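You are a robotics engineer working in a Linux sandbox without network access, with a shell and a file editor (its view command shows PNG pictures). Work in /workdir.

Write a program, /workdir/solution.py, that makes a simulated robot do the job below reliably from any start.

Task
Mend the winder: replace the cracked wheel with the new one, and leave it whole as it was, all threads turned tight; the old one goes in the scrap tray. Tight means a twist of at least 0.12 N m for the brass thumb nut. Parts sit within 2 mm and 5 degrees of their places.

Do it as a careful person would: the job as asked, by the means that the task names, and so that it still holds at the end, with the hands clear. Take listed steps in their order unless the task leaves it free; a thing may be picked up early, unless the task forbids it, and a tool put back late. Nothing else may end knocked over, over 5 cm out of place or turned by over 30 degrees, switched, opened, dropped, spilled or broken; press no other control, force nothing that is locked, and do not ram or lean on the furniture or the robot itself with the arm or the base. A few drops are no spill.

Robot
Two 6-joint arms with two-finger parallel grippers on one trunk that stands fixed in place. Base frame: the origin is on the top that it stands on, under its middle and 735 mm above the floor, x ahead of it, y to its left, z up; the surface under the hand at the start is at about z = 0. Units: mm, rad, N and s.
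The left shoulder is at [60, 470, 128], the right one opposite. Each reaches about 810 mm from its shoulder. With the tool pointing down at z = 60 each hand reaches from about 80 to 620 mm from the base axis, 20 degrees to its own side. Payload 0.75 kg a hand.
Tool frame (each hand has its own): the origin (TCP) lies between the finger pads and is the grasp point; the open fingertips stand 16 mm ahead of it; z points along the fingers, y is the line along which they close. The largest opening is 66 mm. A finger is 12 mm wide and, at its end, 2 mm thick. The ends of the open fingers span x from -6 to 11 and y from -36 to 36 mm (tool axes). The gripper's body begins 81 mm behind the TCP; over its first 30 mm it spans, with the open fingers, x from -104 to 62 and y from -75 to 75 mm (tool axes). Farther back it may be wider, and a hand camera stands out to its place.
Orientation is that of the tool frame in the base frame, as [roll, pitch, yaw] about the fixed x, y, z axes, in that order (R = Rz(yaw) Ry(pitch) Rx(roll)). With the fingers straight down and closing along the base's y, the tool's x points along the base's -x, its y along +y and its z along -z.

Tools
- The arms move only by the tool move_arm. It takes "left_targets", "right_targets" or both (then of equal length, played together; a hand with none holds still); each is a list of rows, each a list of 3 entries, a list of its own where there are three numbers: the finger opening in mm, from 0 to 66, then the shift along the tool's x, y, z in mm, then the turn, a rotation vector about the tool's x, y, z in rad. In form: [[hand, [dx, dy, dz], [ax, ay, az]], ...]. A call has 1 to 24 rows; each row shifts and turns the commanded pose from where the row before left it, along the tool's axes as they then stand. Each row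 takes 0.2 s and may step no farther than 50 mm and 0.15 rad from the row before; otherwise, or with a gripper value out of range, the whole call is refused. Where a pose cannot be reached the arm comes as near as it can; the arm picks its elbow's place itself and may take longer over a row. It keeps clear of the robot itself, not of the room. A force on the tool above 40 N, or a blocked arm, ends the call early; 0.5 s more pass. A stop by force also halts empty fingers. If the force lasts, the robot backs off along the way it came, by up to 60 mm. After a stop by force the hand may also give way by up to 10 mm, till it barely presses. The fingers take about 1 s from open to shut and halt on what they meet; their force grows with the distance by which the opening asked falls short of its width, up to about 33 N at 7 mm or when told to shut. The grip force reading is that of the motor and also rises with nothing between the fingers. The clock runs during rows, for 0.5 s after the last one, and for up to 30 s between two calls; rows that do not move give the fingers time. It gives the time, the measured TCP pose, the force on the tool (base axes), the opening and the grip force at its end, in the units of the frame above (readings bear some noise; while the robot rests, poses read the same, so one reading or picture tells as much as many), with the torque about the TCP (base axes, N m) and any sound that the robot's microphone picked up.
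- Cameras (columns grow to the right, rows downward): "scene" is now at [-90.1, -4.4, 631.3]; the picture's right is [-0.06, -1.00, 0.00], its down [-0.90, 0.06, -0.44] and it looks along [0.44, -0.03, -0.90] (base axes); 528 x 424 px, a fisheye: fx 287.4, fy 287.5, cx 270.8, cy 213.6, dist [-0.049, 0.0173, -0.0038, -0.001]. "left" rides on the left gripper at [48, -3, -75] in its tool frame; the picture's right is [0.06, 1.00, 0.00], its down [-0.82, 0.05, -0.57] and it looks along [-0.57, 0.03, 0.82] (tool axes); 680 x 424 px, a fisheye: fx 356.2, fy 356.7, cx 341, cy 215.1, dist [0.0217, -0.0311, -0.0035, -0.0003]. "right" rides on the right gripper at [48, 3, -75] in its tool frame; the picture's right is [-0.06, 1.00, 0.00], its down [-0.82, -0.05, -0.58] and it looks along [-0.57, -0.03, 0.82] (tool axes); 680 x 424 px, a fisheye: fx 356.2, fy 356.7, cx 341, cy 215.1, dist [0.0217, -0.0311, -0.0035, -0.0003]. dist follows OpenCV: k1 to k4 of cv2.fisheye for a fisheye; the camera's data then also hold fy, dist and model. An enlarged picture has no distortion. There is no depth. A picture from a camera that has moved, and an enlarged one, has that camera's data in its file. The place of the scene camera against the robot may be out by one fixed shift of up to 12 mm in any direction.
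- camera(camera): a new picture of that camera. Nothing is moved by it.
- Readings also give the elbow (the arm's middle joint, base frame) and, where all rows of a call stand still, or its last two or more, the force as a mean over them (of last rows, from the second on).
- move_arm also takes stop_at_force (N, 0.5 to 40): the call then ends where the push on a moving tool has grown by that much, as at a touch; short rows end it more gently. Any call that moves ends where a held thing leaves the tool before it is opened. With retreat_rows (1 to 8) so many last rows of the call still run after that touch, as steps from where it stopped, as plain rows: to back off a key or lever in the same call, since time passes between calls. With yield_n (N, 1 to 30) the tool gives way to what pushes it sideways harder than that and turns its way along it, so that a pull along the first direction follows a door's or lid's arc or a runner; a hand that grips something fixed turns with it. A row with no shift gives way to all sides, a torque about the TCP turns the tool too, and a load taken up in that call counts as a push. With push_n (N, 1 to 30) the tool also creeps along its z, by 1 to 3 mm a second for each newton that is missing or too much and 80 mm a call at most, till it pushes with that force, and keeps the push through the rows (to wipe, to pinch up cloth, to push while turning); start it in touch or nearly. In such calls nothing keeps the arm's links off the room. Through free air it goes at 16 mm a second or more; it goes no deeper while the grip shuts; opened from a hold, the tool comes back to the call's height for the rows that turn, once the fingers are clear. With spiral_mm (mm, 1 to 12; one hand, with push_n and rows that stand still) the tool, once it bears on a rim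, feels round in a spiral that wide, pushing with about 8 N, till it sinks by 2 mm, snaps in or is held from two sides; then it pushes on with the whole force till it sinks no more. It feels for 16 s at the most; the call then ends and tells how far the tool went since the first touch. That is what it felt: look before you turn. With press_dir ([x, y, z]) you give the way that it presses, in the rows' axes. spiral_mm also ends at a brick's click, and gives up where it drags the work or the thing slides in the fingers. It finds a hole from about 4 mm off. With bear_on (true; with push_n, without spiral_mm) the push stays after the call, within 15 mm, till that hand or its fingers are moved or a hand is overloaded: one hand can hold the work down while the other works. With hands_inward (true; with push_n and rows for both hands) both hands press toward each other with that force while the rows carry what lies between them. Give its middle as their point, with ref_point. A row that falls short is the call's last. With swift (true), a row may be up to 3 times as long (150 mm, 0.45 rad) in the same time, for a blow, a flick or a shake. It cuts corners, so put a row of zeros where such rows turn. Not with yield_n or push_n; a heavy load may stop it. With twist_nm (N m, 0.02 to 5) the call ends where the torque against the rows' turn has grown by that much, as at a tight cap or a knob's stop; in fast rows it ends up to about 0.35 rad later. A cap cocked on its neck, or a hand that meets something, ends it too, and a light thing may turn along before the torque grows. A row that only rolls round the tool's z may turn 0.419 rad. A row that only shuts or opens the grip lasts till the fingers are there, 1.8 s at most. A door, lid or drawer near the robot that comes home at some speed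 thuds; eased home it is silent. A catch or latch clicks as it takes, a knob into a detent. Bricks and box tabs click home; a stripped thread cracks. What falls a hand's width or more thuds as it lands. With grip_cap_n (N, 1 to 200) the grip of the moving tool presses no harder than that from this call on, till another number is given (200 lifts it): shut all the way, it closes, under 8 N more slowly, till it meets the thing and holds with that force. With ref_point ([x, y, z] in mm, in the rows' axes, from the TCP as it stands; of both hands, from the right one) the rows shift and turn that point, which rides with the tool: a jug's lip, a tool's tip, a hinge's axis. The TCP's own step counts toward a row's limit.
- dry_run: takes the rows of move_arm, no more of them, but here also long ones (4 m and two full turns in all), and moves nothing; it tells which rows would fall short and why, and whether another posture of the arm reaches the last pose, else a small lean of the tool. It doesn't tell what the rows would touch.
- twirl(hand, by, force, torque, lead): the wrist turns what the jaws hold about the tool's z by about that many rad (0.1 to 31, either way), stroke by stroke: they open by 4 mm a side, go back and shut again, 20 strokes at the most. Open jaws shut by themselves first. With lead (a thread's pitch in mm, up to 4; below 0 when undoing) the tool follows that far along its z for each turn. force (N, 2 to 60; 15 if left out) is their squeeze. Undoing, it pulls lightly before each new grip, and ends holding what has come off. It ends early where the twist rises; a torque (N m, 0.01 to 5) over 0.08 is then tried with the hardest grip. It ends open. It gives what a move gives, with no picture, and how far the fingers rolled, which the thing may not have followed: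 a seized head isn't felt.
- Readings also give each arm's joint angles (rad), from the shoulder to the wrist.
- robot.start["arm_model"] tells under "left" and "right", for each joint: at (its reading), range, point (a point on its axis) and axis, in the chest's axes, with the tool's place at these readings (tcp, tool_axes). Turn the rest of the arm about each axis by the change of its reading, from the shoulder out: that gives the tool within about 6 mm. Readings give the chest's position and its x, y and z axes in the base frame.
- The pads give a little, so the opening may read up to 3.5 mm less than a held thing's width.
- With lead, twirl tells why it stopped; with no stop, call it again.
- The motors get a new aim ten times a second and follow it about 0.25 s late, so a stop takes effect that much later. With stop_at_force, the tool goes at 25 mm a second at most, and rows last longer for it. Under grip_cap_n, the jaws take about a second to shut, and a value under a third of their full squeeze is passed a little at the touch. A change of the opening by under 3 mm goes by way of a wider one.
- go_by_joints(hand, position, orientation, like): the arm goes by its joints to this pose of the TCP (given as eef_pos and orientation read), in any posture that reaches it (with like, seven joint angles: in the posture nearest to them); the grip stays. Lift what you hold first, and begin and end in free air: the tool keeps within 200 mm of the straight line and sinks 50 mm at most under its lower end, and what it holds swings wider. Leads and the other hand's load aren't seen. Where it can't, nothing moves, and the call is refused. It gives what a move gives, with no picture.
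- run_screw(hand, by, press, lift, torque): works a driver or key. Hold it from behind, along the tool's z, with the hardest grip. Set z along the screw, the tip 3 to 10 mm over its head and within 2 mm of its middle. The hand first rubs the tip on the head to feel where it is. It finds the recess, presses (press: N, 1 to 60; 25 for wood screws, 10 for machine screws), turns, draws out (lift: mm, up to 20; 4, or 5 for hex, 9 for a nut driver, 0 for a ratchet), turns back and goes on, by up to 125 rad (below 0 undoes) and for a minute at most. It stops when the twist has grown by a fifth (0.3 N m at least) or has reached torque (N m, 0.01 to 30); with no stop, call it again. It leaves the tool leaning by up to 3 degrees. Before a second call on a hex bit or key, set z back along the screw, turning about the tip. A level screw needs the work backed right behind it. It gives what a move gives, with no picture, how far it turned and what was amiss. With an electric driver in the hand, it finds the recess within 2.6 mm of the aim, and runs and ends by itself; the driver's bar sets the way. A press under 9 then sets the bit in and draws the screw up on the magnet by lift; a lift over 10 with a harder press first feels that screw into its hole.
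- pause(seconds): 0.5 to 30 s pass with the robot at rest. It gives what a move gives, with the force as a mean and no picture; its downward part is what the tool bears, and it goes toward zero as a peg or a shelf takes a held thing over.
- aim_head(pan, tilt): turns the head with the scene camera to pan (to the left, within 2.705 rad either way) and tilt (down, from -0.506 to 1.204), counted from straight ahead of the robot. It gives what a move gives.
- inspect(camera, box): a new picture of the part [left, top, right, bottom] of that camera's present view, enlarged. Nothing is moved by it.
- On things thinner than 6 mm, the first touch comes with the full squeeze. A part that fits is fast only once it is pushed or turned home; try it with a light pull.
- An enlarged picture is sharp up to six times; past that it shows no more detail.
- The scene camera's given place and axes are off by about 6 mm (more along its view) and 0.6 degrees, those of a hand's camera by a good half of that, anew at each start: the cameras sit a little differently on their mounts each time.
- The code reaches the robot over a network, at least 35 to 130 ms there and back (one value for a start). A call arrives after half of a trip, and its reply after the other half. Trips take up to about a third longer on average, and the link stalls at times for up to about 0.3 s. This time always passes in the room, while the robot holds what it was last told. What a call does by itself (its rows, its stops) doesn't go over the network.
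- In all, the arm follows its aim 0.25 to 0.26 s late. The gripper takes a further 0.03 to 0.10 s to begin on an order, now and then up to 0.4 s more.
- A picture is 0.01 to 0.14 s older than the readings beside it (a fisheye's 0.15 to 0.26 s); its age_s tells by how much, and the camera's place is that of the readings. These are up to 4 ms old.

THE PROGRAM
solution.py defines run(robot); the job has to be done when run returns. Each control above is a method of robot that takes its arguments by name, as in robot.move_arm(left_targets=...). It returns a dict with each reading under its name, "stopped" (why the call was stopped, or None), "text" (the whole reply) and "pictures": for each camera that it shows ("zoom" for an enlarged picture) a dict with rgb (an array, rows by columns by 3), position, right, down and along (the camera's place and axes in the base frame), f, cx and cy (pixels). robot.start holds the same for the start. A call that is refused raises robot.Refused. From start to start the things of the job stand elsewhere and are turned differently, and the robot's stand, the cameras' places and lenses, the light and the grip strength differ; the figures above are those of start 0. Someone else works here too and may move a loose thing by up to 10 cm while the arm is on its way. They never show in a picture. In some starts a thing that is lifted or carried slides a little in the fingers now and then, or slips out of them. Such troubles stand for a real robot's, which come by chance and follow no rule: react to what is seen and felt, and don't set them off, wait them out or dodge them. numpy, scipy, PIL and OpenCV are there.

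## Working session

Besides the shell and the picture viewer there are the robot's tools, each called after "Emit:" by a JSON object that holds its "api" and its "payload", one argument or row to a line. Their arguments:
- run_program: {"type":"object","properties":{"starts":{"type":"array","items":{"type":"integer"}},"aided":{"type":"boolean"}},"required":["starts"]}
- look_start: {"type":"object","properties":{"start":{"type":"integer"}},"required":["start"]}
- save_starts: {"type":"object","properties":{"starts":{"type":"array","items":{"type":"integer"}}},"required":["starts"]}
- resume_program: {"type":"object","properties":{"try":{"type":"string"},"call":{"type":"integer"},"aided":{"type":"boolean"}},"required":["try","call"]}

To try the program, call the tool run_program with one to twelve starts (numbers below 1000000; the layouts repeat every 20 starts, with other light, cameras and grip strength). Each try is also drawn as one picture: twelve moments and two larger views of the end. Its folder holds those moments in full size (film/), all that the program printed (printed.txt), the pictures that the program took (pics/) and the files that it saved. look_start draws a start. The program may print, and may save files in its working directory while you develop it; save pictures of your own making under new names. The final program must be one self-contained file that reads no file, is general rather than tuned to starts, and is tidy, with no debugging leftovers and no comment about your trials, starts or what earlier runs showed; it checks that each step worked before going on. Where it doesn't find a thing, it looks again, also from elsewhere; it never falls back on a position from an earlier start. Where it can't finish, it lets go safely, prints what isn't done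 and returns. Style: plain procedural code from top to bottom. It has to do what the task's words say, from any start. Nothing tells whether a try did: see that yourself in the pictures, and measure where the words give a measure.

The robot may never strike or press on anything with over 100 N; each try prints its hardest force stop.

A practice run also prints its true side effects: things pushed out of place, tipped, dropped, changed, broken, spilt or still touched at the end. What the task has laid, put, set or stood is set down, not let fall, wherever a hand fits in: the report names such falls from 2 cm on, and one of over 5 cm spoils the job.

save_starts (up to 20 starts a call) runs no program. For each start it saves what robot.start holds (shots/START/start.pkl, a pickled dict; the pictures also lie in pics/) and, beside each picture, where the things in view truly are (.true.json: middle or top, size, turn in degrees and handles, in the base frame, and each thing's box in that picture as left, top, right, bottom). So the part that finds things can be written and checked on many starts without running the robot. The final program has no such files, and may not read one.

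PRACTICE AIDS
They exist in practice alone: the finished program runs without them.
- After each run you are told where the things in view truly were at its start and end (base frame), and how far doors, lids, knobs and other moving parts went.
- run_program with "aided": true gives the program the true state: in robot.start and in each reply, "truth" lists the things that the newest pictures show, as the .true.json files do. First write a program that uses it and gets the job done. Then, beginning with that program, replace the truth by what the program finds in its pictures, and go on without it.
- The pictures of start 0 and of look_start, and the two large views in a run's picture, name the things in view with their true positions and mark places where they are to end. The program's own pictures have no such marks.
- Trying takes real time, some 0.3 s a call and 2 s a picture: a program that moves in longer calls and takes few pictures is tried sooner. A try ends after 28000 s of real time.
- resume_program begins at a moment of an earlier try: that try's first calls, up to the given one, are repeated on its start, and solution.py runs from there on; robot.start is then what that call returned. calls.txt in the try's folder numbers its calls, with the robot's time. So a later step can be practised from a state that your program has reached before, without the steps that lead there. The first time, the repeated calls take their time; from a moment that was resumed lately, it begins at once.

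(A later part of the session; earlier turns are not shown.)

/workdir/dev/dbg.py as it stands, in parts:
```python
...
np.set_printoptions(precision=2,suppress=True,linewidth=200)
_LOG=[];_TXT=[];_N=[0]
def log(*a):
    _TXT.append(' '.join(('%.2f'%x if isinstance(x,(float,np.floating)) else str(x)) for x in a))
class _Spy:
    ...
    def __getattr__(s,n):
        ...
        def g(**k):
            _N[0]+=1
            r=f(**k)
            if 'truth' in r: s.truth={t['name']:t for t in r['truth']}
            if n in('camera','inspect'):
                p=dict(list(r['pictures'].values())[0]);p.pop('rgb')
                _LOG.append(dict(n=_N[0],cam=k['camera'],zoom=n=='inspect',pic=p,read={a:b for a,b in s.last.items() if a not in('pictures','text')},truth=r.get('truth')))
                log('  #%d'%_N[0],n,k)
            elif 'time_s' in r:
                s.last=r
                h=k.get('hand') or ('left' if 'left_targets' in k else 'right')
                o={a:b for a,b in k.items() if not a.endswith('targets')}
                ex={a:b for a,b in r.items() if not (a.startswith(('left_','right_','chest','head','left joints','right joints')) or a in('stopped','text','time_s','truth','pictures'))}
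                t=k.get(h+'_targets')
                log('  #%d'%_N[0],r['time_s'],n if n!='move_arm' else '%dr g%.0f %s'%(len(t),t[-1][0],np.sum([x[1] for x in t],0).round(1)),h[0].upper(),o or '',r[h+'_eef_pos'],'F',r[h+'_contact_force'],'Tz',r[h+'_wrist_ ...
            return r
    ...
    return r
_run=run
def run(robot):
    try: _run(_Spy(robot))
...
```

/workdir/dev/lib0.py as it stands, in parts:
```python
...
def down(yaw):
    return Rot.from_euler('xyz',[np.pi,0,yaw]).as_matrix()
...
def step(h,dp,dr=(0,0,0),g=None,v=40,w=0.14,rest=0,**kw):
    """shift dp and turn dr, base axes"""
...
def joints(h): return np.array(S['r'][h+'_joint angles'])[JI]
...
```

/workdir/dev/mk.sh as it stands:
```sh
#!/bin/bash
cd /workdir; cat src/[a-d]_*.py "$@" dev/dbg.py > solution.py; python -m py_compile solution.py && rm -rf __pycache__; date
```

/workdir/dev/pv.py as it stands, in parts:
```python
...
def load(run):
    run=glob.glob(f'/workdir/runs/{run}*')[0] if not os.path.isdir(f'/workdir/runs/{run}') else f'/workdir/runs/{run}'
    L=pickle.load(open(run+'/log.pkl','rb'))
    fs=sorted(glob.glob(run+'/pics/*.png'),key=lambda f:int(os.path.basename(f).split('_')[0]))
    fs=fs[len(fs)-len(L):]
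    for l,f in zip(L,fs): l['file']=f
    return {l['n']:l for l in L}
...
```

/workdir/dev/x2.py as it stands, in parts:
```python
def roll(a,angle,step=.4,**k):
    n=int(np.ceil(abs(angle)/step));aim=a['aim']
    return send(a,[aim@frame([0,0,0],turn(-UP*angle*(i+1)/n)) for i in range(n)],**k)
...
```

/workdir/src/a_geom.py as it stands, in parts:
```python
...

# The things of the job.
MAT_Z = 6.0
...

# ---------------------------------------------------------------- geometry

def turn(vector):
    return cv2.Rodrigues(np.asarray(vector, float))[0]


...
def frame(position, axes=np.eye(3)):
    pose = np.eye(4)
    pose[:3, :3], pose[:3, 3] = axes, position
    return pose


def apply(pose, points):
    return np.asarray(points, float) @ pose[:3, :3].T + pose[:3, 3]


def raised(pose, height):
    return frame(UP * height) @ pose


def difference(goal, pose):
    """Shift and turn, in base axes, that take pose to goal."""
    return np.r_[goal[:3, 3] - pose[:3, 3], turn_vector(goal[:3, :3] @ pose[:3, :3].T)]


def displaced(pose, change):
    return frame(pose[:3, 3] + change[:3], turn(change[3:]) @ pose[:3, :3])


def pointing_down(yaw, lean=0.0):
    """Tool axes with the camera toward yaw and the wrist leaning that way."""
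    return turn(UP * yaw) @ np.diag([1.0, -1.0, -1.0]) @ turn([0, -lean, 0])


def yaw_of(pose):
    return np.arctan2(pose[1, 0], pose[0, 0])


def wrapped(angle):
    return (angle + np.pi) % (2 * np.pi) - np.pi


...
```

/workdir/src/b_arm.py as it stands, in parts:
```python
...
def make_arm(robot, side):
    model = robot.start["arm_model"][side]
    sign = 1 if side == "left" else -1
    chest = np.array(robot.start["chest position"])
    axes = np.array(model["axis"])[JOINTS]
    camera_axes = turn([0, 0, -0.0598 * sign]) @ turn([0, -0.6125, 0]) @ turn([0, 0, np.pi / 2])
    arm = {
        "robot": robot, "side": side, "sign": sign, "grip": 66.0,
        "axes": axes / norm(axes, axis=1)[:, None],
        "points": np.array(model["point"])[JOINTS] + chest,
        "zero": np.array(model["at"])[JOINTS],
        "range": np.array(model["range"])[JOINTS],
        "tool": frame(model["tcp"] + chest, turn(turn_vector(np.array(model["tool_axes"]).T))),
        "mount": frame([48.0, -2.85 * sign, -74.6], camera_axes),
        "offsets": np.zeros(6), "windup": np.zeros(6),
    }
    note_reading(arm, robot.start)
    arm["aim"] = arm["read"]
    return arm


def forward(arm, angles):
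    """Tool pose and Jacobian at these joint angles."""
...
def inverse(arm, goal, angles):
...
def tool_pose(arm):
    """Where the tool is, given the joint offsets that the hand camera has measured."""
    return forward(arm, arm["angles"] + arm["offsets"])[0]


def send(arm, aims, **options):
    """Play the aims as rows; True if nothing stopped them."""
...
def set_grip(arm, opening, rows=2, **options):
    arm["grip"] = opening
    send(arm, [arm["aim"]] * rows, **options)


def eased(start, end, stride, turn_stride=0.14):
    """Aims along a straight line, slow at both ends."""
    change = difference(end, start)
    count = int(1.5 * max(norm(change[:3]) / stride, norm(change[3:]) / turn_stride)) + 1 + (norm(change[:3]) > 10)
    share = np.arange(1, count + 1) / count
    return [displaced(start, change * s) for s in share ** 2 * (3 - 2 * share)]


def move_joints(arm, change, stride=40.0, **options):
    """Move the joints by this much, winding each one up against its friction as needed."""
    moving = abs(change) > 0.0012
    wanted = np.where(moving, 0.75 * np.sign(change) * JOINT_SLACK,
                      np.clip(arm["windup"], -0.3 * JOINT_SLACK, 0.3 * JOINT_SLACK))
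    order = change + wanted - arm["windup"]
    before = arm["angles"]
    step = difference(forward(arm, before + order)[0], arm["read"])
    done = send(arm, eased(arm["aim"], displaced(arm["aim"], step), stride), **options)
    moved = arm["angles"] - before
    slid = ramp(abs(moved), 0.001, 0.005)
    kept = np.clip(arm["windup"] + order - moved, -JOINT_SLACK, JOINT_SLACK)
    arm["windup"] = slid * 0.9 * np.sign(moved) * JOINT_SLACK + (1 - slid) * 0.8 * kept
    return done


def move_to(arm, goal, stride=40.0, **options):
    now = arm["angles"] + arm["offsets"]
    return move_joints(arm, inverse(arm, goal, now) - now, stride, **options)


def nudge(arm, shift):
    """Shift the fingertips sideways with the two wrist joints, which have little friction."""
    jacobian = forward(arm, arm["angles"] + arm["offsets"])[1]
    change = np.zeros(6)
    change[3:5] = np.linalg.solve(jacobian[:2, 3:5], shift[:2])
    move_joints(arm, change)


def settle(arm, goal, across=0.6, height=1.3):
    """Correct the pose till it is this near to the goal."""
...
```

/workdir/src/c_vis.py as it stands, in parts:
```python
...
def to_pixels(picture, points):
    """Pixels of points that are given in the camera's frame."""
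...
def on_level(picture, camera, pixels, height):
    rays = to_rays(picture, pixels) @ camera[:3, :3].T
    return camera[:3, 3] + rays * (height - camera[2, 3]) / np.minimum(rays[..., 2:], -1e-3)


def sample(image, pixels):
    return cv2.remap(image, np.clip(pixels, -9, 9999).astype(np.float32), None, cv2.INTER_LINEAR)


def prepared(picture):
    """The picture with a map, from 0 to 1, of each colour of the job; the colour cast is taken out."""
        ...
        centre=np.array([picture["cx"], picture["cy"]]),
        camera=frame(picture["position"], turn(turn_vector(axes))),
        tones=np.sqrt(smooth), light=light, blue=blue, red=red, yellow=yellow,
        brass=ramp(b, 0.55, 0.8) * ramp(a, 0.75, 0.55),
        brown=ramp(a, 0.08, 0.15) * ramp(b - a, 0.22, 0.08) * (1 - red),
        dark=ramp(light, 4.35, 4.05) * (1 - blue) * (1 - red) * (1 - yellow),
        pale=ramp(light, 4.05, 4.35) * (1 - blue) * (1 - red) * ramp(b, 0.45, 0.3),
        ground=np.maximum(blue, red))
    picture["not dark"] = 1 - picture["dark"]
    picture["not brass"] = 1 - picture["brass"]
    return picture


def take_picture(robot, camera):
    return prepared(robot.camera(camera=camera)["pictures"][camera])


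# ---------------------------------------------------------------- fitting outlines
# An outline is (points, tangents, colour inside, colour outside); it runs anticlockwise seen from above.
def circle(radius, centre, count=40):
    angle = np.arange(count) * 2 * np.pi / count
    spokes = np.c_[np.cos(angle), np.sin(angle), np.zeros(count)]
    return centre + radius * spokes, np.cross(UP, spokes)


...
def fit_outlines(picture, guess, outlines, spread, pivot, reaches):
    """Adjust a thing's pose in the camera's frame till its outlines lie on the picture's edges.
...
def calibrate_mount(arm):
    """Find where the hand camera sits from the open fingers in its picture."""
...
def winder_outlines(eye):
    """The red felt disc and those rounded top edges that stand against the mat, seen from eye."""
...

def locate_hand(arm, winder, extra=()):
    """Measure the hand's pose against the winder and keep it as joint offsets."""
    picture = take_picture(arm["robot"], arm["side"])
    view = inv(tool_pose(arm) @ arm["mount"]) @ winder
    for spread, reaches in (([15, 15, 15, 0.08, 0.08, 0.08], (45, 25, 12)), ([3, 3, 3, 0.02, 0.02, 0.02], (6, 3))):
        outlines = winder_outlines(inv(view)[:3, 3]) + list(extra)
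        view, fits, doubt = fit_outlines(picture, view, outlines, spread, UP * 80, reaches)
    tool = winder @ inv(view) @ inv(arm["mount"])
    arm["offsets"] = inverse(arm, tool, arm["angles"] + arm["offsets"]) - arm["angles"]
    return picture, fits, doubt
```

```bash
cd /workdir && python - <<'E'
import re
a=open('src/a_geom.py').read()
i=a.index('# The things of the job.');j=a.index('# ---------------------------------------------------------------- geometry')
a=a[:i]+'''# The things of the job. A part's frame lies in the middle of its underside.
MAT_TOP, PLATE_TOP, TRAY_FLOOR, TRAY_RIM = 6.0, 55.0, 10.0, 30.0
BODY_X, BODY_Y, BODY_TOP, BODY_ROUNDING = (-80.0, 90.0), (-47.0, 63.0), 53.7, 4.5
FELT_CENTRE, FELT_RADIUS = (-59.0, 44.0, 56.1), 10.8
POSTS = ((-34, 0, 7, 75), (47, 0, 20, 75), (47, 0, 4, 86), (-59, 44, 4, 96), (71, 44, 7, 68))  # x, y, radius, top
SPINDLE_TIP = 83.0
TRAY_X, TRAY_Y = (-46.0, 46.0), (-60.0, 60.0)
PART_HEIGHT, RIM_RADIUS, NUT_COLLAR = 14.0, 19.0, 4.0
OLD_WHEEL = {"name": "cracked wheel", "radius": 26.0, "seat": 59.7, "pad": 4.0, "hub": "yellow", "tyre": "brown"}
NEW_WHEEL = {"name": "new wheel", "radius": 26.0, "seat": 59.7, "pad": 4.0, "hub": "pale", "tyre": "dark"}
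NUT = {"name": "brass thumb nut", "radius": 12.8, "seat": 74.0, "pad": 0.5}

# The robot.
FINGER_REACH = 16.0
WRIST_LENGTH = 200.0
WRIST_RANGE = 595.0
JOINTS = [0, 1, 3, 4, 5, 6]
JOINT_SLACK = np.array([0.0045, 0.013, 0.005, 0.002, 0.001, 0.004])
UP = np.array([0.0, 0.0, 1.0])


'''+a[j:]
a+='''def outside_box(x, y, x_range, y_range):
    """Distance from a rectangle, below zero inside it."""
    across = np.maximum(x_range[0] - x, x - x_range[1])
    along = np.maximum(y_range[0] - y, y - y_range[1])
    return np.hypot(np.maximum(across, 0), np.maximum(along, 0)) + np.minimum(np.maximum(across, along), 0)


'''
open('src/a_geom.py','w').write(a)

b=open('src/b_arm.py').read()
b=b.replace('''"offsets": np.zeros(6), "windup"''','''"shift": np.zeros(3), "offsets": np.zeros(6), "windup"''')
b=b.replace('''    """Where the tool is, given the joint offsets that the hand camera has measured."""
    return forward(arm, arm["angles"] + arm["offsets"])[0]
''','''    """Where the tool is, given the errors that the hand camera has measured."""
    return frame(arm["shift"]) @ forward(arm, arm["angles"] + arm["offsets"])[0]


def note_tool_pose(arm, tool):
    """Explain a measured tool pose by a level shift of the arm and by offsets of its joints."""
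    wrist = -UP * WRIST_LENGTH
    arm["shift"] = (apply(tool, wrist) - apply(arm["read"], wrist)) * [1, 1, 0]
    arm["offsets"] = inverse(arm, frame(-arm["shift"]) @ tool, arm["angles"] + arm["offsets"]) - arm["angles"]


def shoulder(arm):
    return arm["points"][1] + arm["shift"]


def easy_yaw(arm, point):
    """The tool's yaw over this point with the wrist in the middle of its range."""
    way = shoulder(arm) - point
    return np.arctan2(way[1], way[0])


def overreach(arm, pose):
    """By how much, along the level, the pose is too far from the shoulder."""
    way = apply(pose, -UP * WRIST_LENGTH) - shoulder(arm)
    return norm(way[:2]) - np.sqrt(WRIST_RANGE ** 2 - way[2] ** 2)
''')
b=b.replace('''def eased(start, end, stride, turn_stride=0.14):
    """Aims along a straight line, slow at both ends."""
    change = difference(end, start)
    count = int(1.5 * max(norm(change[:3]) / stride, norm(change[3:]) / turn_stride)) + 1 + (norm(change[:3]) > 10)
''','''def eased(start, change, stride):
    """Aims along a straight line, slow at both ends."""
    count = int(1.5 * max(norm(change[:3]) / stride, norm(change[3:]) / 0.14)) + 1 + (norm(change[:3]) > 10)
''')
b=b.replace('''    done = send(arm, eased(arm["aim"], displaced(arm["aim"], step), stride), **options)
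''','''    if norm(step[3:]) > 1.5 and step[3:] @ forward(arm, before)[1][3:] @ order < 0:
        step[3:] *= 1 - 2 * np.pi / norm(step[3:])
    done = send(arm, eased(arm["aim"], step, stride), **options)
''')
b=b.replace('''def move_to(arm, goal, stride=40.0, **options):
    now = arm["angles"] + arm["offsets"]
    return move_joints(arm, inverse(arm, goal, now) - now, stride, **options)
''','''def move_to(arm, goal, stride=40.0, **options):
    """Go to the goal, or as near as the arm reaches."""
    back = turn(UP * easy_yaw(arm, apply(goal, -UP * WRIST_LENGTH)))[:, 0] * max(overreach(arm, goal), 0)
    now = arm["angles"] + arm["offsets"]
    return move_joints(arm, inverse(arm, frame(back - arm["shift"]) @ goal, now) - now, stride, **options)
''')
b+='''def roll(arm, angle, step=0.4, **options):
    """Turn the hand about its own axis, anticlockwise seen from above."""
    angles = np.linspace(0, angle, int(abs(angle) / step) + 2)[1:]
    return send(arm, [arm["aim"] @ frame(np.zeros(3), turn(-UP * each)) for each in angles], **options)


'''
open('src/b_arm.py','w').write(b)

c=open('src/c_vis.py').read()
c=c.replace('''    picture["not dark"] = 1 - picture["dark"]
    picture["not brass"] = 1 - picture["brass"]
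''','''    picture["bench"] = np.maximum(blue, picture["pale"])
    for colour in ("dark", "brass", "red", "bench"):
        picture["not " + colour] = 1 - picture[colour]
''')
i=c.index('# ---------------------------------------------------------------- fitting outlines')
c=c[:i]+'''# ---------------------------------------------------------------- finding things by their colours
# A pattern gives, for places x, y in a thing's frame, the colours and the regions that should show them.

def winder_pattern(x, y):
    edge = outside_box(x, y, BODY_X, BODY_Y)
    felt = np.hypot(x - FELT_CENTRE[0], y - FELT_CENTRE[1]) / FELT_RADIUS
    return [("pale", (-12 < edge) & (edge < -2)), ("ground", (2 < edge) & (edge < 12)),
            ("red", felt < 0.9), ("pale", (1.2 < felt) & (felt < 1.6))]


def tray_pattern(x, y):
    edge = outside_box(x, y, TRAY_X, TRAY_Y)
    return [("red", edge < 0), ("not bench", (-8 < edge) & (edge < 0)), ("not red", (1 < edge) & (edge < 8))]


def part_pattern(part):
    def pattern(x, y):
        radius = np.hypot(x, y)
        if part is NUT:
            return [("brass", (5 < radius) & (radius < 12)), ("not brass", (16 < radius) & (radius < 23))]
        return [(part["hub"], (12 < radius) & (radius < 18)), (part["tyre"], (20 < radius) & (radius < 26))]
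    return pattern


def match(picture, camera, pattern, size, centre, reach, yaws=(0.0,), cell=2.0):
    """The pose within reach of centre, at its height, where the pattern fits best, and how well (0 to 1)."""
    def square(half):
        steps = np.arange(-round(half / cell), round(half / cell) + 1) * cell
        return np.stack(np.meshgrid(steps, steps, 0.0, indexing="ij"), -1)[:, :, 0]

    area, patch = centre + square(reach + size), square(size)
    pixels = to_pixels(picture, apply(inv(camera), area))
    views = {colour: sample(picture[colour], pixels) for colour, _ in pattern(np.zeros(1), np.zeros(1))}
    best, pose = -1.0, None
    for yaw in yaws:
        x, y, _ = np.moveaxis(patch @ turn(UP * yaw), 2, 0)
        score = 1.0
        for colour, region in pattern(x, y):
            score = score * cv2.matchTemplate(views[colour], np.float32(region / region.sum()), cv2.TM_CCORR)
        if score.max() > best:
            place = np.add(np.unravel_index(score.argmax(), score.shape), len(patch) // 2)
            best, pose = score.max(), frame(area[tuple(place)], turn(UP * yaw))
    return pose, best


'''+c[i:]
i=c.index('def locate_hand')
c=c[:i]+'''def fit_winder(picture, view, shift, swing):
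    """The winder's pose in the camera's frame, from a guess that is this far off, or None."""
    reach = np.clip(picture["f"] * 1.5 * shift / norm(apply(view, UP * PLATE_TOP)), 12, 45)
    for spread, reaches in (([shift] * 3 + [swing] * 3, np.geomspace(reach, 8, 3)), ([3] * 3 + [swing / 4] * 3, (6, 3))):
        view, fits, doubt = fit_outlines(picture, view, winder_outlines(inv(view)[:3, 3]), spread, UP * 80, reaches)
    picture["fit"] = fits.sum(), doubt
    return view if fits.sum() >= 45 and doubt[:2].max() < 1.0 else None


def part_outlines(part, eye):
    """The edge of a wheel's hub, or the silhouette of the nut's head, seen from eye."""
    if part is not NUT:
        return [(*circle(RIM_RADIUS, UP * PART_HEIGHT, 60), part["hub"], part["tyre"])]
    points, tangents = circle(part["radius"], UP * (PART_HEIGHT - 0.5), 60)
    points[((eye - points)[:, :2] * points[:, :2]).sum(1) > 0, 2] = NUT_COLLAR + 0.5
    return [(points, tangents, "brass", "not brass")]


def fit_part(picture, camera, part, guess, spread):
    """The part's pose, in the same frame as the camera's and the guess, or None."""
    view = inv(camera) @ guess
    reach = np.clip(picture["f"] * 1.5 * max(spread[:3]) / norm(view[:3, 3]), 8, 30)
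    view, fits, _ = fit_outlines(picture, view, part_outlines(part, inv(view)[:3, 3]), spread,
                                 UP * PART_HEIGHT / 2, np.geomspace(reach, 3, 4))
    picture["part fit"] = fits.mean()
    return camera @ view if fits.mean() > 0.55 else None


'''
open('src/c_vis.py','w').write(c)
E
cat src/[a-c]_*.py > /tmp/core.py
cat > /tmp/t1.py <<'E'
import sys,json,pickle,time
sys.path[:0]=['/tmp','/workdir/dev']
from core import *
np.set_printoptions(precision=1,suppress=True)
for s in range(20):
    st=pickle.load(open(f'/workdir/shots/{s}/start.pkl','rb'))
    T={t['name']:t for t in json.load(open(f'/workdir/shots/{s}/pics/000_scene.true.json'))['things']}
    t0=time.time()
    p=prepared(st['pictures']['scene']);cam=p['camera']
    W,sw=match(p,cam,winder_pattern,125,np.array([270,0,55.]),220,np.arange(0,2*np.pi,.05),3.0)
    Tr,stt=match(p,cam,tray_pattern,85,np.array([270,0,30.]),350,np.arange(0,np.pi,.07),3.0)
    N,sn=match(p,cam,part_pattern(NEW_WHEEL),27,np.array([270,0,20.]),380)
    O,so=match(p,cam,part_pattern(OLD_WHEEL),27,np.array([270,0,73.]),380)
    U,su=match(p,cam,part_pattern(NUT),27,np.array([270,0,85.]),380)
    e=lambda P,n:P[:2,3]-T[n]['centre'][:2] if n in T else None
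    print(s,'W',e(W,'brass thumb nut'),'%.0f %.2f'%(np.degrees(wrapped(yaw_of(W)-np.radians(T['bench winder']['yaw']))),sw),'tray',e(Tr,'scrap tray'),'%.2f'%stt,'new',e(N,'new wheel'),'%.2f'%sn,'old',e(O,'cracked wheel'),'%.2f'%so,'nut',e(U,'brass thumb nut'),'%.2f'%su,'t %.1f'%(time.time()-t0))
E
python /tmp/t1.py
```

```text
0 W [4. 1.] 1 0.33 tray [6. 1.] 0.69 new [-1. -2.] 0.74 old [ 1. -2.] 0.54 nut [ 1. -2.] 0.81 t 1.5
1 W [-7.  7.] -11 0.32 tray [ 7. -2.] 0.84 new [ 326. -325.] 0.68 old [4. 0.] 0.66 nut [2. 0.] 0.76 t 1.2
2 W [-4. 12.] 2 0.45 tray [-6. 14.] 0.89 new [-5. 13.] 0.63 old [-6. 13.] 0.63 nut [-8. 11.] 0.83 t 1.4
3 W [0. 4.] 0 0.62 tray [-2.  1.] 0.90 new [1. 5.] 0.69 old [-1.  3.] 0.68 nut [-3.  1.] 0.83 t 1.3
4 W [  0. -16.] -0 0.47 tray [  1. -16.] 0.84 new [ 277. -433.] 0.71 old [  2. -16.] 0.62 nut [ -2. -16.] 0.86 t 1.4
5 W [-4. -6.] -1 0.48 tray [-4. -4.] 0.87 new [-1. -6.] 0.75 old [-5. -6.] 0.65 nut [-5. -6.] 0.89 t 1.3
6 W [-6.  1.] -6 0.42 tray [0. 0.] 0.86 new [ 293. -453.] 0.69 old [0. 0.] 0.60 nut [-2. -2.] 0.80 t 1.3
7 W [ 9. -4.] 0 0.50 tray [ 7. -3.] 0.86 new [ 8. -4.] 0.76 old [ 8. -3.] 0.69 nut [ 8. -3.] 0.74 t 1.0
8 W [-18.   6.] -2 0.47 tray [-17.   7.] 0.91 new [-18.   6.] 0.68 old [-16.   6.] 0.69 nut [-18.   4.] 0.88 t 1.2
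9 W [16. -2.] -1 0.53 tray [17. -4.] 0.83 new [16. -2.] 0.50 old [15. -3.] 0.67 nut [11. -3.] 0.63 t 0.8
10 W [-2. -9.] 1 0.41 tray [-1. -8.] 0.77 new [-4. -7.] 0.70 old [-3. -8.] 0.63 nut [-5. -8.] 0.57 t 1.4
11 W [  8. -10.] 3 0.48 tray [  4. -12.] 0.82 new [ 209. -267.] 0.58 old [ 4. -8.] 0.66 nut [ 2. -8.] 0.86 t 1.3
12 W [ 8. -2.] 1 0.44 tray [ 9. -2.] 0.76 new [7. 1.] 0.62 old [8. 0.] 0.63 nut [4. 0.] 0.80 t 1.3
13 W [-9.  1.] 1 0.50 tray [-10.   6.] 0.89 new [-8.  2.] 0.73 old [-10.   3.] 0.65 nut [-12.   3.] 0.86 t 1.2
14 W [12.  5.] 0 0.47 tray [14.  2.] 0.79 new [10.  4.] 0.68 old [10.  3.] 0.62 nut [10.  3.] 0.86 t 1.3
15 W [ 8. -9.] 2 0.52 tray [  5. -10.] 0.89 new [  8. -10.] 0.69 old [ 4. -7.] 0.69 nut [ 4. -9.] 0.79 t 1.3
16 W [0. 9.] 3 0.21 tray [-1.  8.] 0.85 new [-6.  8.] 0.52 old [-4.  9.] 0.59 nut [-8.  9.] 0.60 t 1.3
17 W [-7.  7.] 0 0.46 tray [-7.  6.] 0.85 new [ 354. -426.] 0.68 old [-7.  4.] 0.66 nut [-9.  4.] 0.73 t 1.3
18 W [-7.  6.] -1 0.55 tray [-9.  8.] 0.83 new [-6.  8.] 0.62 old [-8.  5.] 0.69 nut [-8.  5.] 0.66 t 1.2
19 W [ 9. -9.] 1 0.59 tray [ 5. -7.] 0.82 new [ 296. -278.] 0.66 old [  8. -10.] 0.67 nut [  6. -10.] 0.80 t 1.2
```

```bash
cd /workdir && python - <<'E'
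c=open('src/c_vis.py').read()
c=c.replace('''        return [(part["hub"], (12 < radius) & (radius < 18)), (part["tyre"], (20 < radius) & (radius < 26))]
''','''        return [(part["hub"], (12 < radius) & (radius < 18)), (part["tyre"], (20 < radius) & (radius < 26)),
                ("not dark", (31 < radius) & (radius < 36))]
''')
open('src/c_vis.py','w').write(c)
E
cat > src/d_job.py <<'E'
# ---------------------------------------------------------------- looking

def park(arm):
    """Bring the open hand up and to its own side, out of the scene camera's way."""
    point = np.array([230.0, 300.0 * arm["sign"], 220.0])
    tool = tool_pose(arm)
    if norm(tool[:3, 3] - point) > 40:
        if tool[2, 3] < 150:
            move_to(arm, raised(tool, 160 - tool[2, 3]), 20.0)
        arm["grip"] = 66.0
        move_to(arm, frame(point, pointing_down(easy_yaw(arm, point))))
        send(arm, [arm["aim"]])


def enlarge(job, point, half):
    """An enlarged scene picture, half so many pixels to each side of the point."""
    scene = job["scene"]
    size = scene["rgb"].shape[1::-1]
    middle = np.clip(to_pixels(scene, apply(inv(scene["camera"]), point)), half, np.subtract(size, half))
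    box = [int(value) for value in (*(middle - half), *(middle + half))]
    return prepared(job["robot"].inspect(camera="scene", box=box)["pictures"]["zoom"])


def survey(job):
    """Find the winder and the tray with the scene camera."""
    for arm in job["arms"]:
        park(arm)
    job["scene"] = take_picture(job["robot"], "scene")
    picture = job["bench"] = enlarge(job, BENCH, 150)
    camera = picture["camera"]
    winder, score = match(picture, camera, winder_pattern, 125, BENCH + UP * PLATE_TOP, 220,
                          np.arange(0, 2 * np.pi, 0.06), 3.0)
    view = fit_outlines(picture, inv(camera) @ raised(winder, -PLATE_TOP),
                        winder_outlines(apply(inv(winder), camera[:3, 3]) + UP * PLATE_TOP),
                        [5, 5, 0.1, 1e-3, 1e-3, 0.1], np.zeros(3), (8, 4))[0]
    tray, tray_score = match(picture, camera, tray_pattern, 85, BENCH + UP * TRAY_RIM, 360,
                             np.arange(0, np.pi, 0.07), 3.0)
    job.update(winder=camera @ view, tray=raised(tray, TRAY_FLOOR - TRAY_RIM))
    rows, columns = np.nonzero(cv2.erode(picture["blue"], np.ones((9, 9))) > 0.6)
    mat = on_level(picture, camera, np.c_[columns, rows], MAT_TOP)
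    job["mat end"] = np.percentile(mat[:, 0], 99) + 10 if len(mat) else np.inf
    log('survey', score, tray_score, job["winder"][:2, 3], np.degrees(yaw_of(job["winder"])), tray[:2, 3], job["mat end"])
    return score > 0.15 and tray_score > 0.35


def find_part(job, part):
    """Where the part lies according to the last survey, or None."""
    picture = job["bench"]
    camera = picture["camera"]
    pose, score = match(picture, camera, part_pattern(part), 37, BENCH + UP * 45, 380)
    zoom = enlarge(job, pose[:3, 3], 44)
    pixel = to_pixels(picture, apply(inv(camera), pose[:3, 3]))
    for level in (part["seat"], PLATE_TOP, TRAY_FLOOR, MAT_TOP):
        point = on_level(picture, camera, pixel, level + PART_HEIGHT) - UP * PART_HEIGHT
        if level == level_at(job, part, point):
            break
    place = fit_part(zoom, zoom["camera"], part, frame(point), [4, 4, 1, 0.03, 0.03, 1e-3])
    log('find', part["name"], score, point, zoom["part fit"], None if place is None else place[:3, 3])
    return None if place is None or score < 0.2 else place[:3, 3]


def level_at(job, part, point):
    """The height at which the part rests at this point."""
    x, y, _ = apply(inv(job["winder"]), point)
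    if np.hypot(x, y) < 6:
        return part["seat"]
    if outside_box(x, y, BODY_X, BODY_Y) < 0:
        return PLATE_TOP
    return TRAY_FLOOR if outside_box(*apply(inv(job["tray"]), point)[:2], TRAY_X, TRAY_Y) < 0 else MAT_TOP


def locate_hand(job, arm, shift=6.0):
    """Measure the hand's pose against the winder; returns the picture, or None if the winder is not in it."""
    picture = take_picture(job["robot"], arm["side"])
    view = fit_winder(picture, inv(tool_pose(arm) @ arm["mount"]) @ job["winder"], shift, shift / 200)
    if view is None:
        return None
    note_tool_pose(arm, job["winder"] @ inv(view) @ inv(arm["mount"]))
    return picture


def see_part(arm, picture, part, point, reach):
    """Where the hand camera shows the part near this point, or None."""
    camera = tool_pose(arm) @ arm["mount"]
    pose, score = match(picture, camera, part_pattern(part), 37, point + UP * (PART_HEIGHT - 2), reach, cell=1.0)
    place = fit_part(picture, camera, part, raised(pose, 2 - PART_HEIGHT), [3, 3, 3, 0.03, 0.03, 1e-3])
    log('see', part["name"], score, picture["part fit"], None if place is None else (place[:3, 3], np.degrees(place[:2, 2])))
    return None if place is None or score < 0.2 else place[:3, 3]


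def see_held(arm, picture, part):
    """Measure how the part sits in the fingers; False if it is no longer there."""
    held = fit_part(picture, arm["mount"], part, arm["held"], [3, 1, 3, 0.01, 0.03 if part is NUT else 0.1, 1e-3])
    log('held', picture["part fit"], None if held is None else (held[:3, 3], np.degrees(held[:2, 2])))
    if held is not None:
        arm["held"] = held
    return holds(arm, part)


# ---------------------------------------------------------------- planning grasps

def grasp_pose(part, point, yaw, lean):
    return frame(point + UP * PART_HEIGHT / 2, pointing_down(yaw, lean)) @ frame([-part["pad"], 0, -12.0])


def opening_for(part):
    return 2 * part["radius"] + 14


def crowding(job, part, tool):
    """How badly the open hand, at this pose, is hemmed in by the things round the part."""
    half = opening_for(part) / 2
    points = [(x, side * (half + y), FINGER_REACH - h) for h in (0, 7, 14, 22, 32, 42, 52, 65, 80) for side in (1, -1)
              for x in (-1.3 - 0.168 * h, 4, 9.6 + 0.237 * h) for y in (0, 2 + 0.309 * h)]
    points = apply(tool, points + [(x, y, -81) for x in (-104, -50, 0, 62) for y in (-75, -25, 25, 75)])
    x, y, z = apply(inv(job["winder"]), points).T
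    others = [(0, 0, 26, 70)] if part is NUT else [(0, 0, 4, SPINDLE_TIP), (*NUT_REST[:2], 13, 69)]
    gaps = [(np.hypot(x - px, y - py) - radius)[z < top + 3] for px, py, radius, top in (*POSTS, *others)]
    gaps += [outside_box(x, y, BODY_X, BODY_Y)[z < BODY_TOP],
             abs(outside_box(*apply(inv(job["tray"]), points).T[:2], TRAY_X, TRAY_Y) + 2)[z < TRAY_RIM + 3] - 2,
             np.hypot(points[:, 0], points[:, 1]) - 45,
             (job["mat end"] + 25 + 0.7 * z - points[:, 0])[z > 50]]
    return sum((1 - gap.min(initial=14) / 14) ** 2 for gap in gaps)


def best_yaw(job, arm, part, point, lean):
    """The cost of the best yaw for the hand round the part at this point, and that yaw."""
    easy = easy_yaw(arm, point)
    options = [(np.inf, easy)]
    for swing in np.linspace(-1.7, 1.7, 35):
        tool = grasp_pose(part, point, easy + swing, lean)
        if overreach(arm, raised(tool, 35)) < 0:
            options.append((crowding(job, part, tool) + 0.05 * abs(swing), easy + swing))
    return min(options)


def plan_transfer(job, part, source, target, leans=(0.0, 0.15, 0.3, 0.45, -0.2)):
    """The arm, its lean and its yaws at both ends, or None if no arm can do it."""
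    best, plan = 3.0, None
    for arm in job["arms"]:
        for lean in leans:
            ends = [best_yaw(job, arm, part, point, lean) for point in (source, target)]
            cost = ends[0][0] + ends[1][0] + abs(lean) + norm(shoulder(arm) - target) / 1000
            if cost < best:
                best, plan = cost, (arm, lean, ends[0][1], ends[1][1])
    log('plan', best, plan and (plan[0]['side'], plan[1], np.degrees(plan[2:])))
    return plan


# ---------------------------------------------------------------- handling

def holds(arm, part):
    return abs(arm["width"] - 2 * part["radius"] + 1.5) < 3.5


def grip(arm, part, point):
    """Shut the fingers on the part at this point."""
    set_grip(arm, 2 * part["radius"] - 9, 1)
    tool = tool_pose(arm)
    arm["held"] = inv(tool) @ frame(point, turn(UP * yaw_of(tool)))
    arm["held"][1, 3] = 0
    return holds(arm, part)


def travel(arm, goal, height):
    """Go to the goal with the TCP no lower than this on the way."""
    tool = tool_pose(arm)
    if tool[2, 3] < height - 5 and not move_to(arm, raised(tool, height - tool[2, 3]), 15.0):
        return False
    over = raised(goal, max(height - goal[2, 3], 0))
    return move_to(arm, over, 30.0) and (over[2, 3] - goal[2, 3] < 5 or move_to(arm, goal, 15.0))


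def reach_spindle(job, arm, goal):
    """Bring the open hand down round a part on the spindle."""
    travel(arm, raised(goal, 165 - goal[2, 3]), CLEAR_HEIGHT)
    if locate_hand(job, arm, 20.0) is None:
        return False
    for height in (35, 14):
        if not move_to(arm, raised(goal, height), 10.0) or locate_hand(job, arm) is None:
            return False
    return settle(arm, goal, 0.8, 1.8)


def pick_up(job, arm, part, point, yaw, lean):
    """Grip a loose part, looking at it again at each stage of the way down."""
    arm["grip"] = opening_for(part)
    travel(arm, raised(grasp_pose(part, point, yaw, lean), max(70, 110 - point[2])), CLEAR_HEIGHT)
    for height, reach in ((45, 30), (18, 10), (0, 6)):
        picture = (point[2] > TRAY_RIM and locate_hand(job, arm)) or take_picture(job["robot"], arm["side"])
        point = see_part(arm, picture, part, point, reach)
        if point is None or not move_to(arm, raised(grasp_pose(part, point, yaw, lean), height), 5 + height / 4):
            return False
    settle(arm, grasp_pose(part, point, yaw, lean), 1.0, 1.8)
    point = see_part(arm, take_picture(job["robot"], arm["side"]), part, point, 6)
    if point is None:
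        return False
    settle(arm, grasp_pose(part, point, yaw, lean), 0.7, 1.8)
    return grip(arm, part, point)


def carrying_pose(arm, point, yaw):
    return frame(point, turn(UP * yaw)) @ inv(arm["held"])


def set_down(job, arm, part, point, yaw):
    """Carry the held part to the point and let go of it there."""
    if not travel(arm, raised(carrying_pose(arm, point, yaw), 35), CLEAR_HEIGHT):
        return False
    picture = (point[2] > TRAY_RIM and locate_hand(job, arm)) or take_picture(job["robot"], arm["side"])
    if not see_held(arm, picture, part):
        return False
    goal = carrying_pose(arm, point, yaw)
    move_to(arm, raised(goal, 15), 8.0)
    move_to(arm, raised(goal, -1.5), 4.0)
    take_picture(job["robot"], arm["side"])
    set_grip(arm, opening_for(part) - 4)
    take_picture(job["robot"], arm["side"])
    return True


def lower_onto_spindle(job, arm, part, yaw, levels):
    """Guide the held part down the spindle through these heights; returns where it has got to, or None."""
    def goal(level):
        return carrying_pose(arm, apply(job["winder"], UP * level), yaw)

    def measure(shift=6.0):
        picture = locate_hand(job, arm, shift)
        if picture is None or not see_held(arm, picture, part):
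            return None
        place = (inv(job["winder"]) @ tool_pose(arm) @ arm["held"])
        log('   part at', place[:3, 3], np.degrees(place[:2, 2]))
        return place[:3, 3]

    if not travel(arm, goal(SPINDLE_TIP + 30), CLEAR_HEIGHT) or measure(15.0) is None:
        return None
    move_to(arm, goal(SPINDLE_TIP + 7), 6.0)
    for level in levels:
        for _ in range(8):
            place = measure()
            if place is None:
                return None
            if place[2] < level + 1:
                break
            if norm(place[:2]) > 0.5:
                nudge(arm, -job["winder"][:3, :3] @ place)
                settle(arm, goal(place[2]), 0.5, 5.0)
            move_to(arm, raised(tool_pose(arm), level - 1 - (tool_pose(arm) @ arm["held"])[2, 3]), 2.5)
    return measure()
E
cat > dev/x3.py <<'E'
BENCH = np.array([270.0, 0.0, 0.0]); NUT_REST=(-60.0,-20.0,PLATE_TOP); CLEAR_HEIGHT=128.0
def centre(job,arm,yaw,z):
    locate_hand(job,arm)
    return settle(arm,frame(apply(job['winder'],UP*z),pointing_down(yaw)),.8,1.8)
def nutz(job,arm,z):
    p=locate_hand(job,arm)
    P=fit_part(p,inv(job['winder'])@tool_pose(arm)@arm['mount'],NUT,frame(UP*z),[.3,.3,3,1e-3,1e-3,1e-3])
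    log('   NUT',p['part fit'],None if P is None else P[:3,3])
def run(robot):
    job={'robot':robot,'arms':[make_arm(robot,s) for s in('left','right')]}
    robot.aim_head(pan=0,tilt=1.1)
    survey(job)
    for a in job['arms']: log('mount',calibrate_mount(a))
    for p in (NUT,OLD_WHEEL,NEW_WHEEL): find_part(job,p)
    sp=job['winder'][:3,3]
    near,far=sorted(job['arms'],key=lambda a:norm(shoulder(a)-sp))
    _,yaw=best_yaw(job,far,OLD_WHEEL,sp+UP*60,.45)
    move_to(far,frame(sp+UP*165,pointing_down(yaw)));send(far,[far['aim']]);locate_hand(job,far,20);park(far)
    arm=near;easy=easy_yaw(arm,sp)
    arm['grip']=opening_for(NUT)
    reach_spindle(job,arm,frame(sp+UP*95,pointing_down(easy)))
    roll(arm,-2.5)
    for i in range(8):
        centre(job,arm,easy-2.5,95+.4*i);nutz(job,arm,74+.8*i)
        grip(arm,NUT,sp+UP*(74.8+.8*i))
        if i==0: roll(arm,.5,.1);roll(arm,4.5)
        else: roll(arm,5)
        if i<7: set_grip(arm,opening_for(NUT),1);roll(arm,-5)
    see_held(arm,locate_hand(job,arm),NUT)
    move_to(arm,raised(tool_pose(arm),5),3);see_held(arm,locate_hand(job,arm),NUT)
    rest=apply(job['winder'],NUT_REST)
    set_down(job,arm,NUT,rest,best_yaw(job,arm,NUT,rest,0)[1])
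    survey(job);find_part(job,NUT);sp=job['winder'][:3,3]
    seat=sp+UP*OLD_WHEEL['seat']
    arm,lean,y0,y1=plan_transfer(job,OLD_WHEEL,seat,job['tray'][:3,3])
    reach_spindle(job,arm,grasp_pose(OLD_WHEEL,seat-UP*2,y0,lean))
    grip(arm,OLD_WHEEL,seat)
    for h in(6,14,30):
        move_to(arm,carrying_pose(arm,seat+UP*h,y0),4);see_held(arm,locate_hand(job,arm),OLD_WHEEL)
    set_down(job,arm,OLD_WHEEL,job['tray'][:3,3],y1)
    for k in range(3):
        survey(job);find_part(job,OLD_WHEEL);sp=job['winder'][:3,3];seat=sp+UP*OLD_WHEEL['seat']
        pt=find_part(job,NEW_WHEEL)
        arm,lean,y0,y1=plan_transfer(job,NEW_WHEEL,pt,seat)
        if pick_up(job,arm,NEW_WHEEL,pt,y0,lean):break
    lower_onto_spindle(job,arm,NEW_WHEEL,y1,(78,69,60))
    set_grip(arm,64);locate_hand(job,arm)
    survey(job);find_part(job,NEW_WHEEL);sp=job['winder'][:3,3]
    pt=find_part(job,NUT)
    arm,lean,y0,y1=plan_transfer(job,NUT,pt,sp+UP*80,(0.,))
    pick_up(job,arm,NUT,pt,y0,0)
    easy=easy_yaw(arm,sp)
    lower_onto_spindle(job,arm,NUT,easy+2.5,(80,))
    for i in range(9):
        if i<6: ok=roll(arm,-5)
        else:
            for k in range(25):
                roll(arm,-.2,.11)
                ok=abs(arm['reply'][arm['side']+'_wrist_torque'][2])<.3
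                if not ok:break
        nutz(job,arm,79.2-.8*i)
        set_grip(arm,opening_for(NUT),1)
        if not ok:break
        roll(arm,5);centre(job,arm,easy+2.5,97.5-.4*i);nutz(job,arm,79.2-.8*i)
        grip(arm,NUT,sp+UP*78)
    survey(job)
E
python - <<'E'
d=open('dev/dbg.py').read()
d=d.replace("                log('  #%d'%_N[0],n,k)\n","""                ch=[]
                for t in r.get('truth') or []:
                    if 'centre' in t:
                        v=(*[int(x) for x in t['centre']],int(t['yaw']),t['tilt'])
                        if _SEEN.get(t['name'])!=v: _SEEN[t['name']]=v;ch.append('%s%s'%(t['name'].split()[0],v))
                log('  #%d'%_N[0],n[:3],k['camera'],*ch)
""").replace("_LOG=[];","_SEEN={};_LOG=[];")
d=d.replace("_run=run\n","""_fw=fit_winder
def fit_winder(p,*a):
    v=_fw(p,*a);_SEEN['fit']=p['fit'];return v
_lh=locate_hand
def locate_hand(job,arm,*a):
    before=tool_pose(arm);p=_lh(job,arm,*a);T=inv(job['winder'])@tool_pose(arm)
    log('   loc' if p else '   LOC FAIL',_SEEN['fit'][0],_SEEN['fit'][1][:3].round(1),'tcp',T[:3,3].round(1),'tilt',np.degrees(T[:2,2]).round(1),'yaw %.0f'%np.degrees(yaw_of(T)),'jump',difference(tool_pose(arm),before)[:3].round(1))
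    return p
_run=run
""")
open('dev/dbg.py','w').write(d)
E
dev/mk.sh dev/x3.py
```

```text
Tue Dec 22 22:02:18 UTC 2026
```

Emit:
{"api": "run_program", "payload": {
  "starts": [5,16,3],
  "aided": true
}}

```text
start 5: the program ran to its end; ended at 425 s after 340 calls; force stops 0; side effects: none; picture: runs/012_start5/film.png
truly, at the start (base frame, mm): bench winder middle [280.0, -15.0, 51.0], turned -75.0 degrees; new wheel middle [317.0, 186.0, 13.0], turned 75.0 degrees; brass thumb nut middle [271.0, -12.0, 81.0], turned -75.0 degrees; cracked wheel middle [271.0, -12.0, 66.0], turned -75.0 degrees; scrap top [295.0, -182.0, 10.0], turned -92.0 degrees; scrap tray middle [295.0, -182.0, 18.0], turned -92.0 degrees; winder project board middle [297.0, -7.0, 3.0], turned -92.0 degrees; winder leaflet middle [584.0, 9.0, 133.0], turned -87.0 degrees
truly, at the end (base frame, mm): bench winder middle [280.0, -15.0, 51.0], turned -75.0 degrees; new wheel middle [271.0, -12.0, 66.0], turned 56.0 degrees; brass thumb nut middle [237.0, 41.0, 62.0], turned -41.0 degrees; cracked wheel middle [299.0, -182.0, 17.0], turned -96.0 degrees; scrap top [295.0, -182.0, 10.0], turned -92.0 degrees; scrap tray middle [295.0, -182.0, 18.0], turned -92.0 degrees; winder project board middle [297.0, -7.0, 3.0], turned -92.0 degrees

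start 16: the program crashed; ended at 214 s after 164 calls; force stops 1, the hardest at 40 N; side effects: sw wheel worn was dropped, not set down; picture: runs/012_start16/film.png
truly, at the start (base frame, mm): bench winder middle [368.0, 63.0, 51.0], turned -97.0 degrees; new wheel middle [244.0, 132.0, 13.0], turned -73.0 degrees; brass thumb nut middle [360.0, 69.0, 81.0], turned -97.0 degrees; cracked wheel middle [360.0, 69.0, 66.0], turned -97.0 degrees; scrap top [301.0, -146.0, 10.0], turned -95.0 degrees; scrap tray middle [301.0, -146.0, 18.0], turned -95.0 degrees; winder project board middle [312.0, 29.0, 3.0], turned -95.0 degrees; winder leaflet middle [597.0, -4.0, 133.0], turned -90.0 degrees
truly, at the end (base frame, mm): bench winder middle [356.0, 38.0, 51.0], turned -95.0 degrees; new wheel middle [349.0, 23.0, 93.0], turned -71.0 degrees; brass thumb nut middle [349.0, 43.0, 81.0], turned -95.0 degrees; cracked wheel middle [348.0, 43.0, 66.0], turned -94.0 degrees; scrap top [301.0, -146.0, 10.0], turned -95.0 degrees; scrap tray middle [301.0, -146.0, 18.0], turned -95.0 degrees; winder project board middle [312.0, 29.0, 3.0], turned -95.0 degrees
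Traceback (most recent call last):
  File "solution.py", line 863, in run
    try: _run(_Spy(robot))
         ~~~~^^^^^^^^^^^^^
  File "solution.py", line 796, in run
    arm,lean,y0,y1=plan_transfer(job,NUT,pt,sp+UP*80,(0.,))
                   ~~~~~~~~~~~~~^^^^^^^^^^^^^^^^^^^^^^^^^^^
  File "solution.py", line 639, in plan_transfer
    ends = [best_yaw(job, arm, part, point, lean) for point in (source, target)]
            ~~~~~~~~^^^^^^^^^^^^^^^^^^^^^^^^^^^^^
  File "solution.py", line 625, in best_yaw
    easy = easy_yaw(arm, point)
  File "solution.py", line 165, in easy_yaw
    way = shoulder(arm) - point
          ~~~~~~~~~~~~~~^~~~~~~
TypeError: unsupported operand type(s) for -: 'float' and 'NoneType'

start 3: the program ran to its end; ended at 414 s after 359 calls; force stops 0; side effects: none; picture: runs/012_start3/film.png
truly, at the start (base frame, mm): bench winder middle [186.0, 9.0, 51.0], turned -71.0 degrees; new wheel middle [171.0, 191.0, 13.0], turned 50.0 degrees; brass thumb nut middle [177.0, 11.0, 81.0], turned -71.0 degrees; cracked wheel middle [177.0, 11.0, 66.0], turned -71.0 degrees; scrap top [209.0, -172.0, 10.0], turned -90.0 degrees; winder leaflet middle [474.0, -80.0, 133.0], turned -86.0 degrees; scrap tray middle [209.0, -172.0, 18.0], turned -90.0 degrees; winder project board middle [205.0, 3.0, 3.0], turned -90.0 degrees
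truly, at the end (base frame, mm): bench winder middle [186.0, 9.0, 51.0], turned -71.0 degrees; new wheel middle [177.0, 11.0, 66.0], turned 41.0 degrees; brass thumb nut middle [138.0, 63.0, 62.0], turned -101.0 degrees; cracked wheel middle [206.0, -176.0, 17.0], turned -89.0 degrees; scrap top [209.0, -172.0, 10.0], turned -90.0 degrees; scrap tray middle [209.0, -172.0, 18.0], turned -90.0 degrees; winder leaflet middle [474.0, -80.0, 133.0], turned -86.0 degrees; winder project board middle [205.0, 2.0, 3.0], turned -90.0 degrees
```

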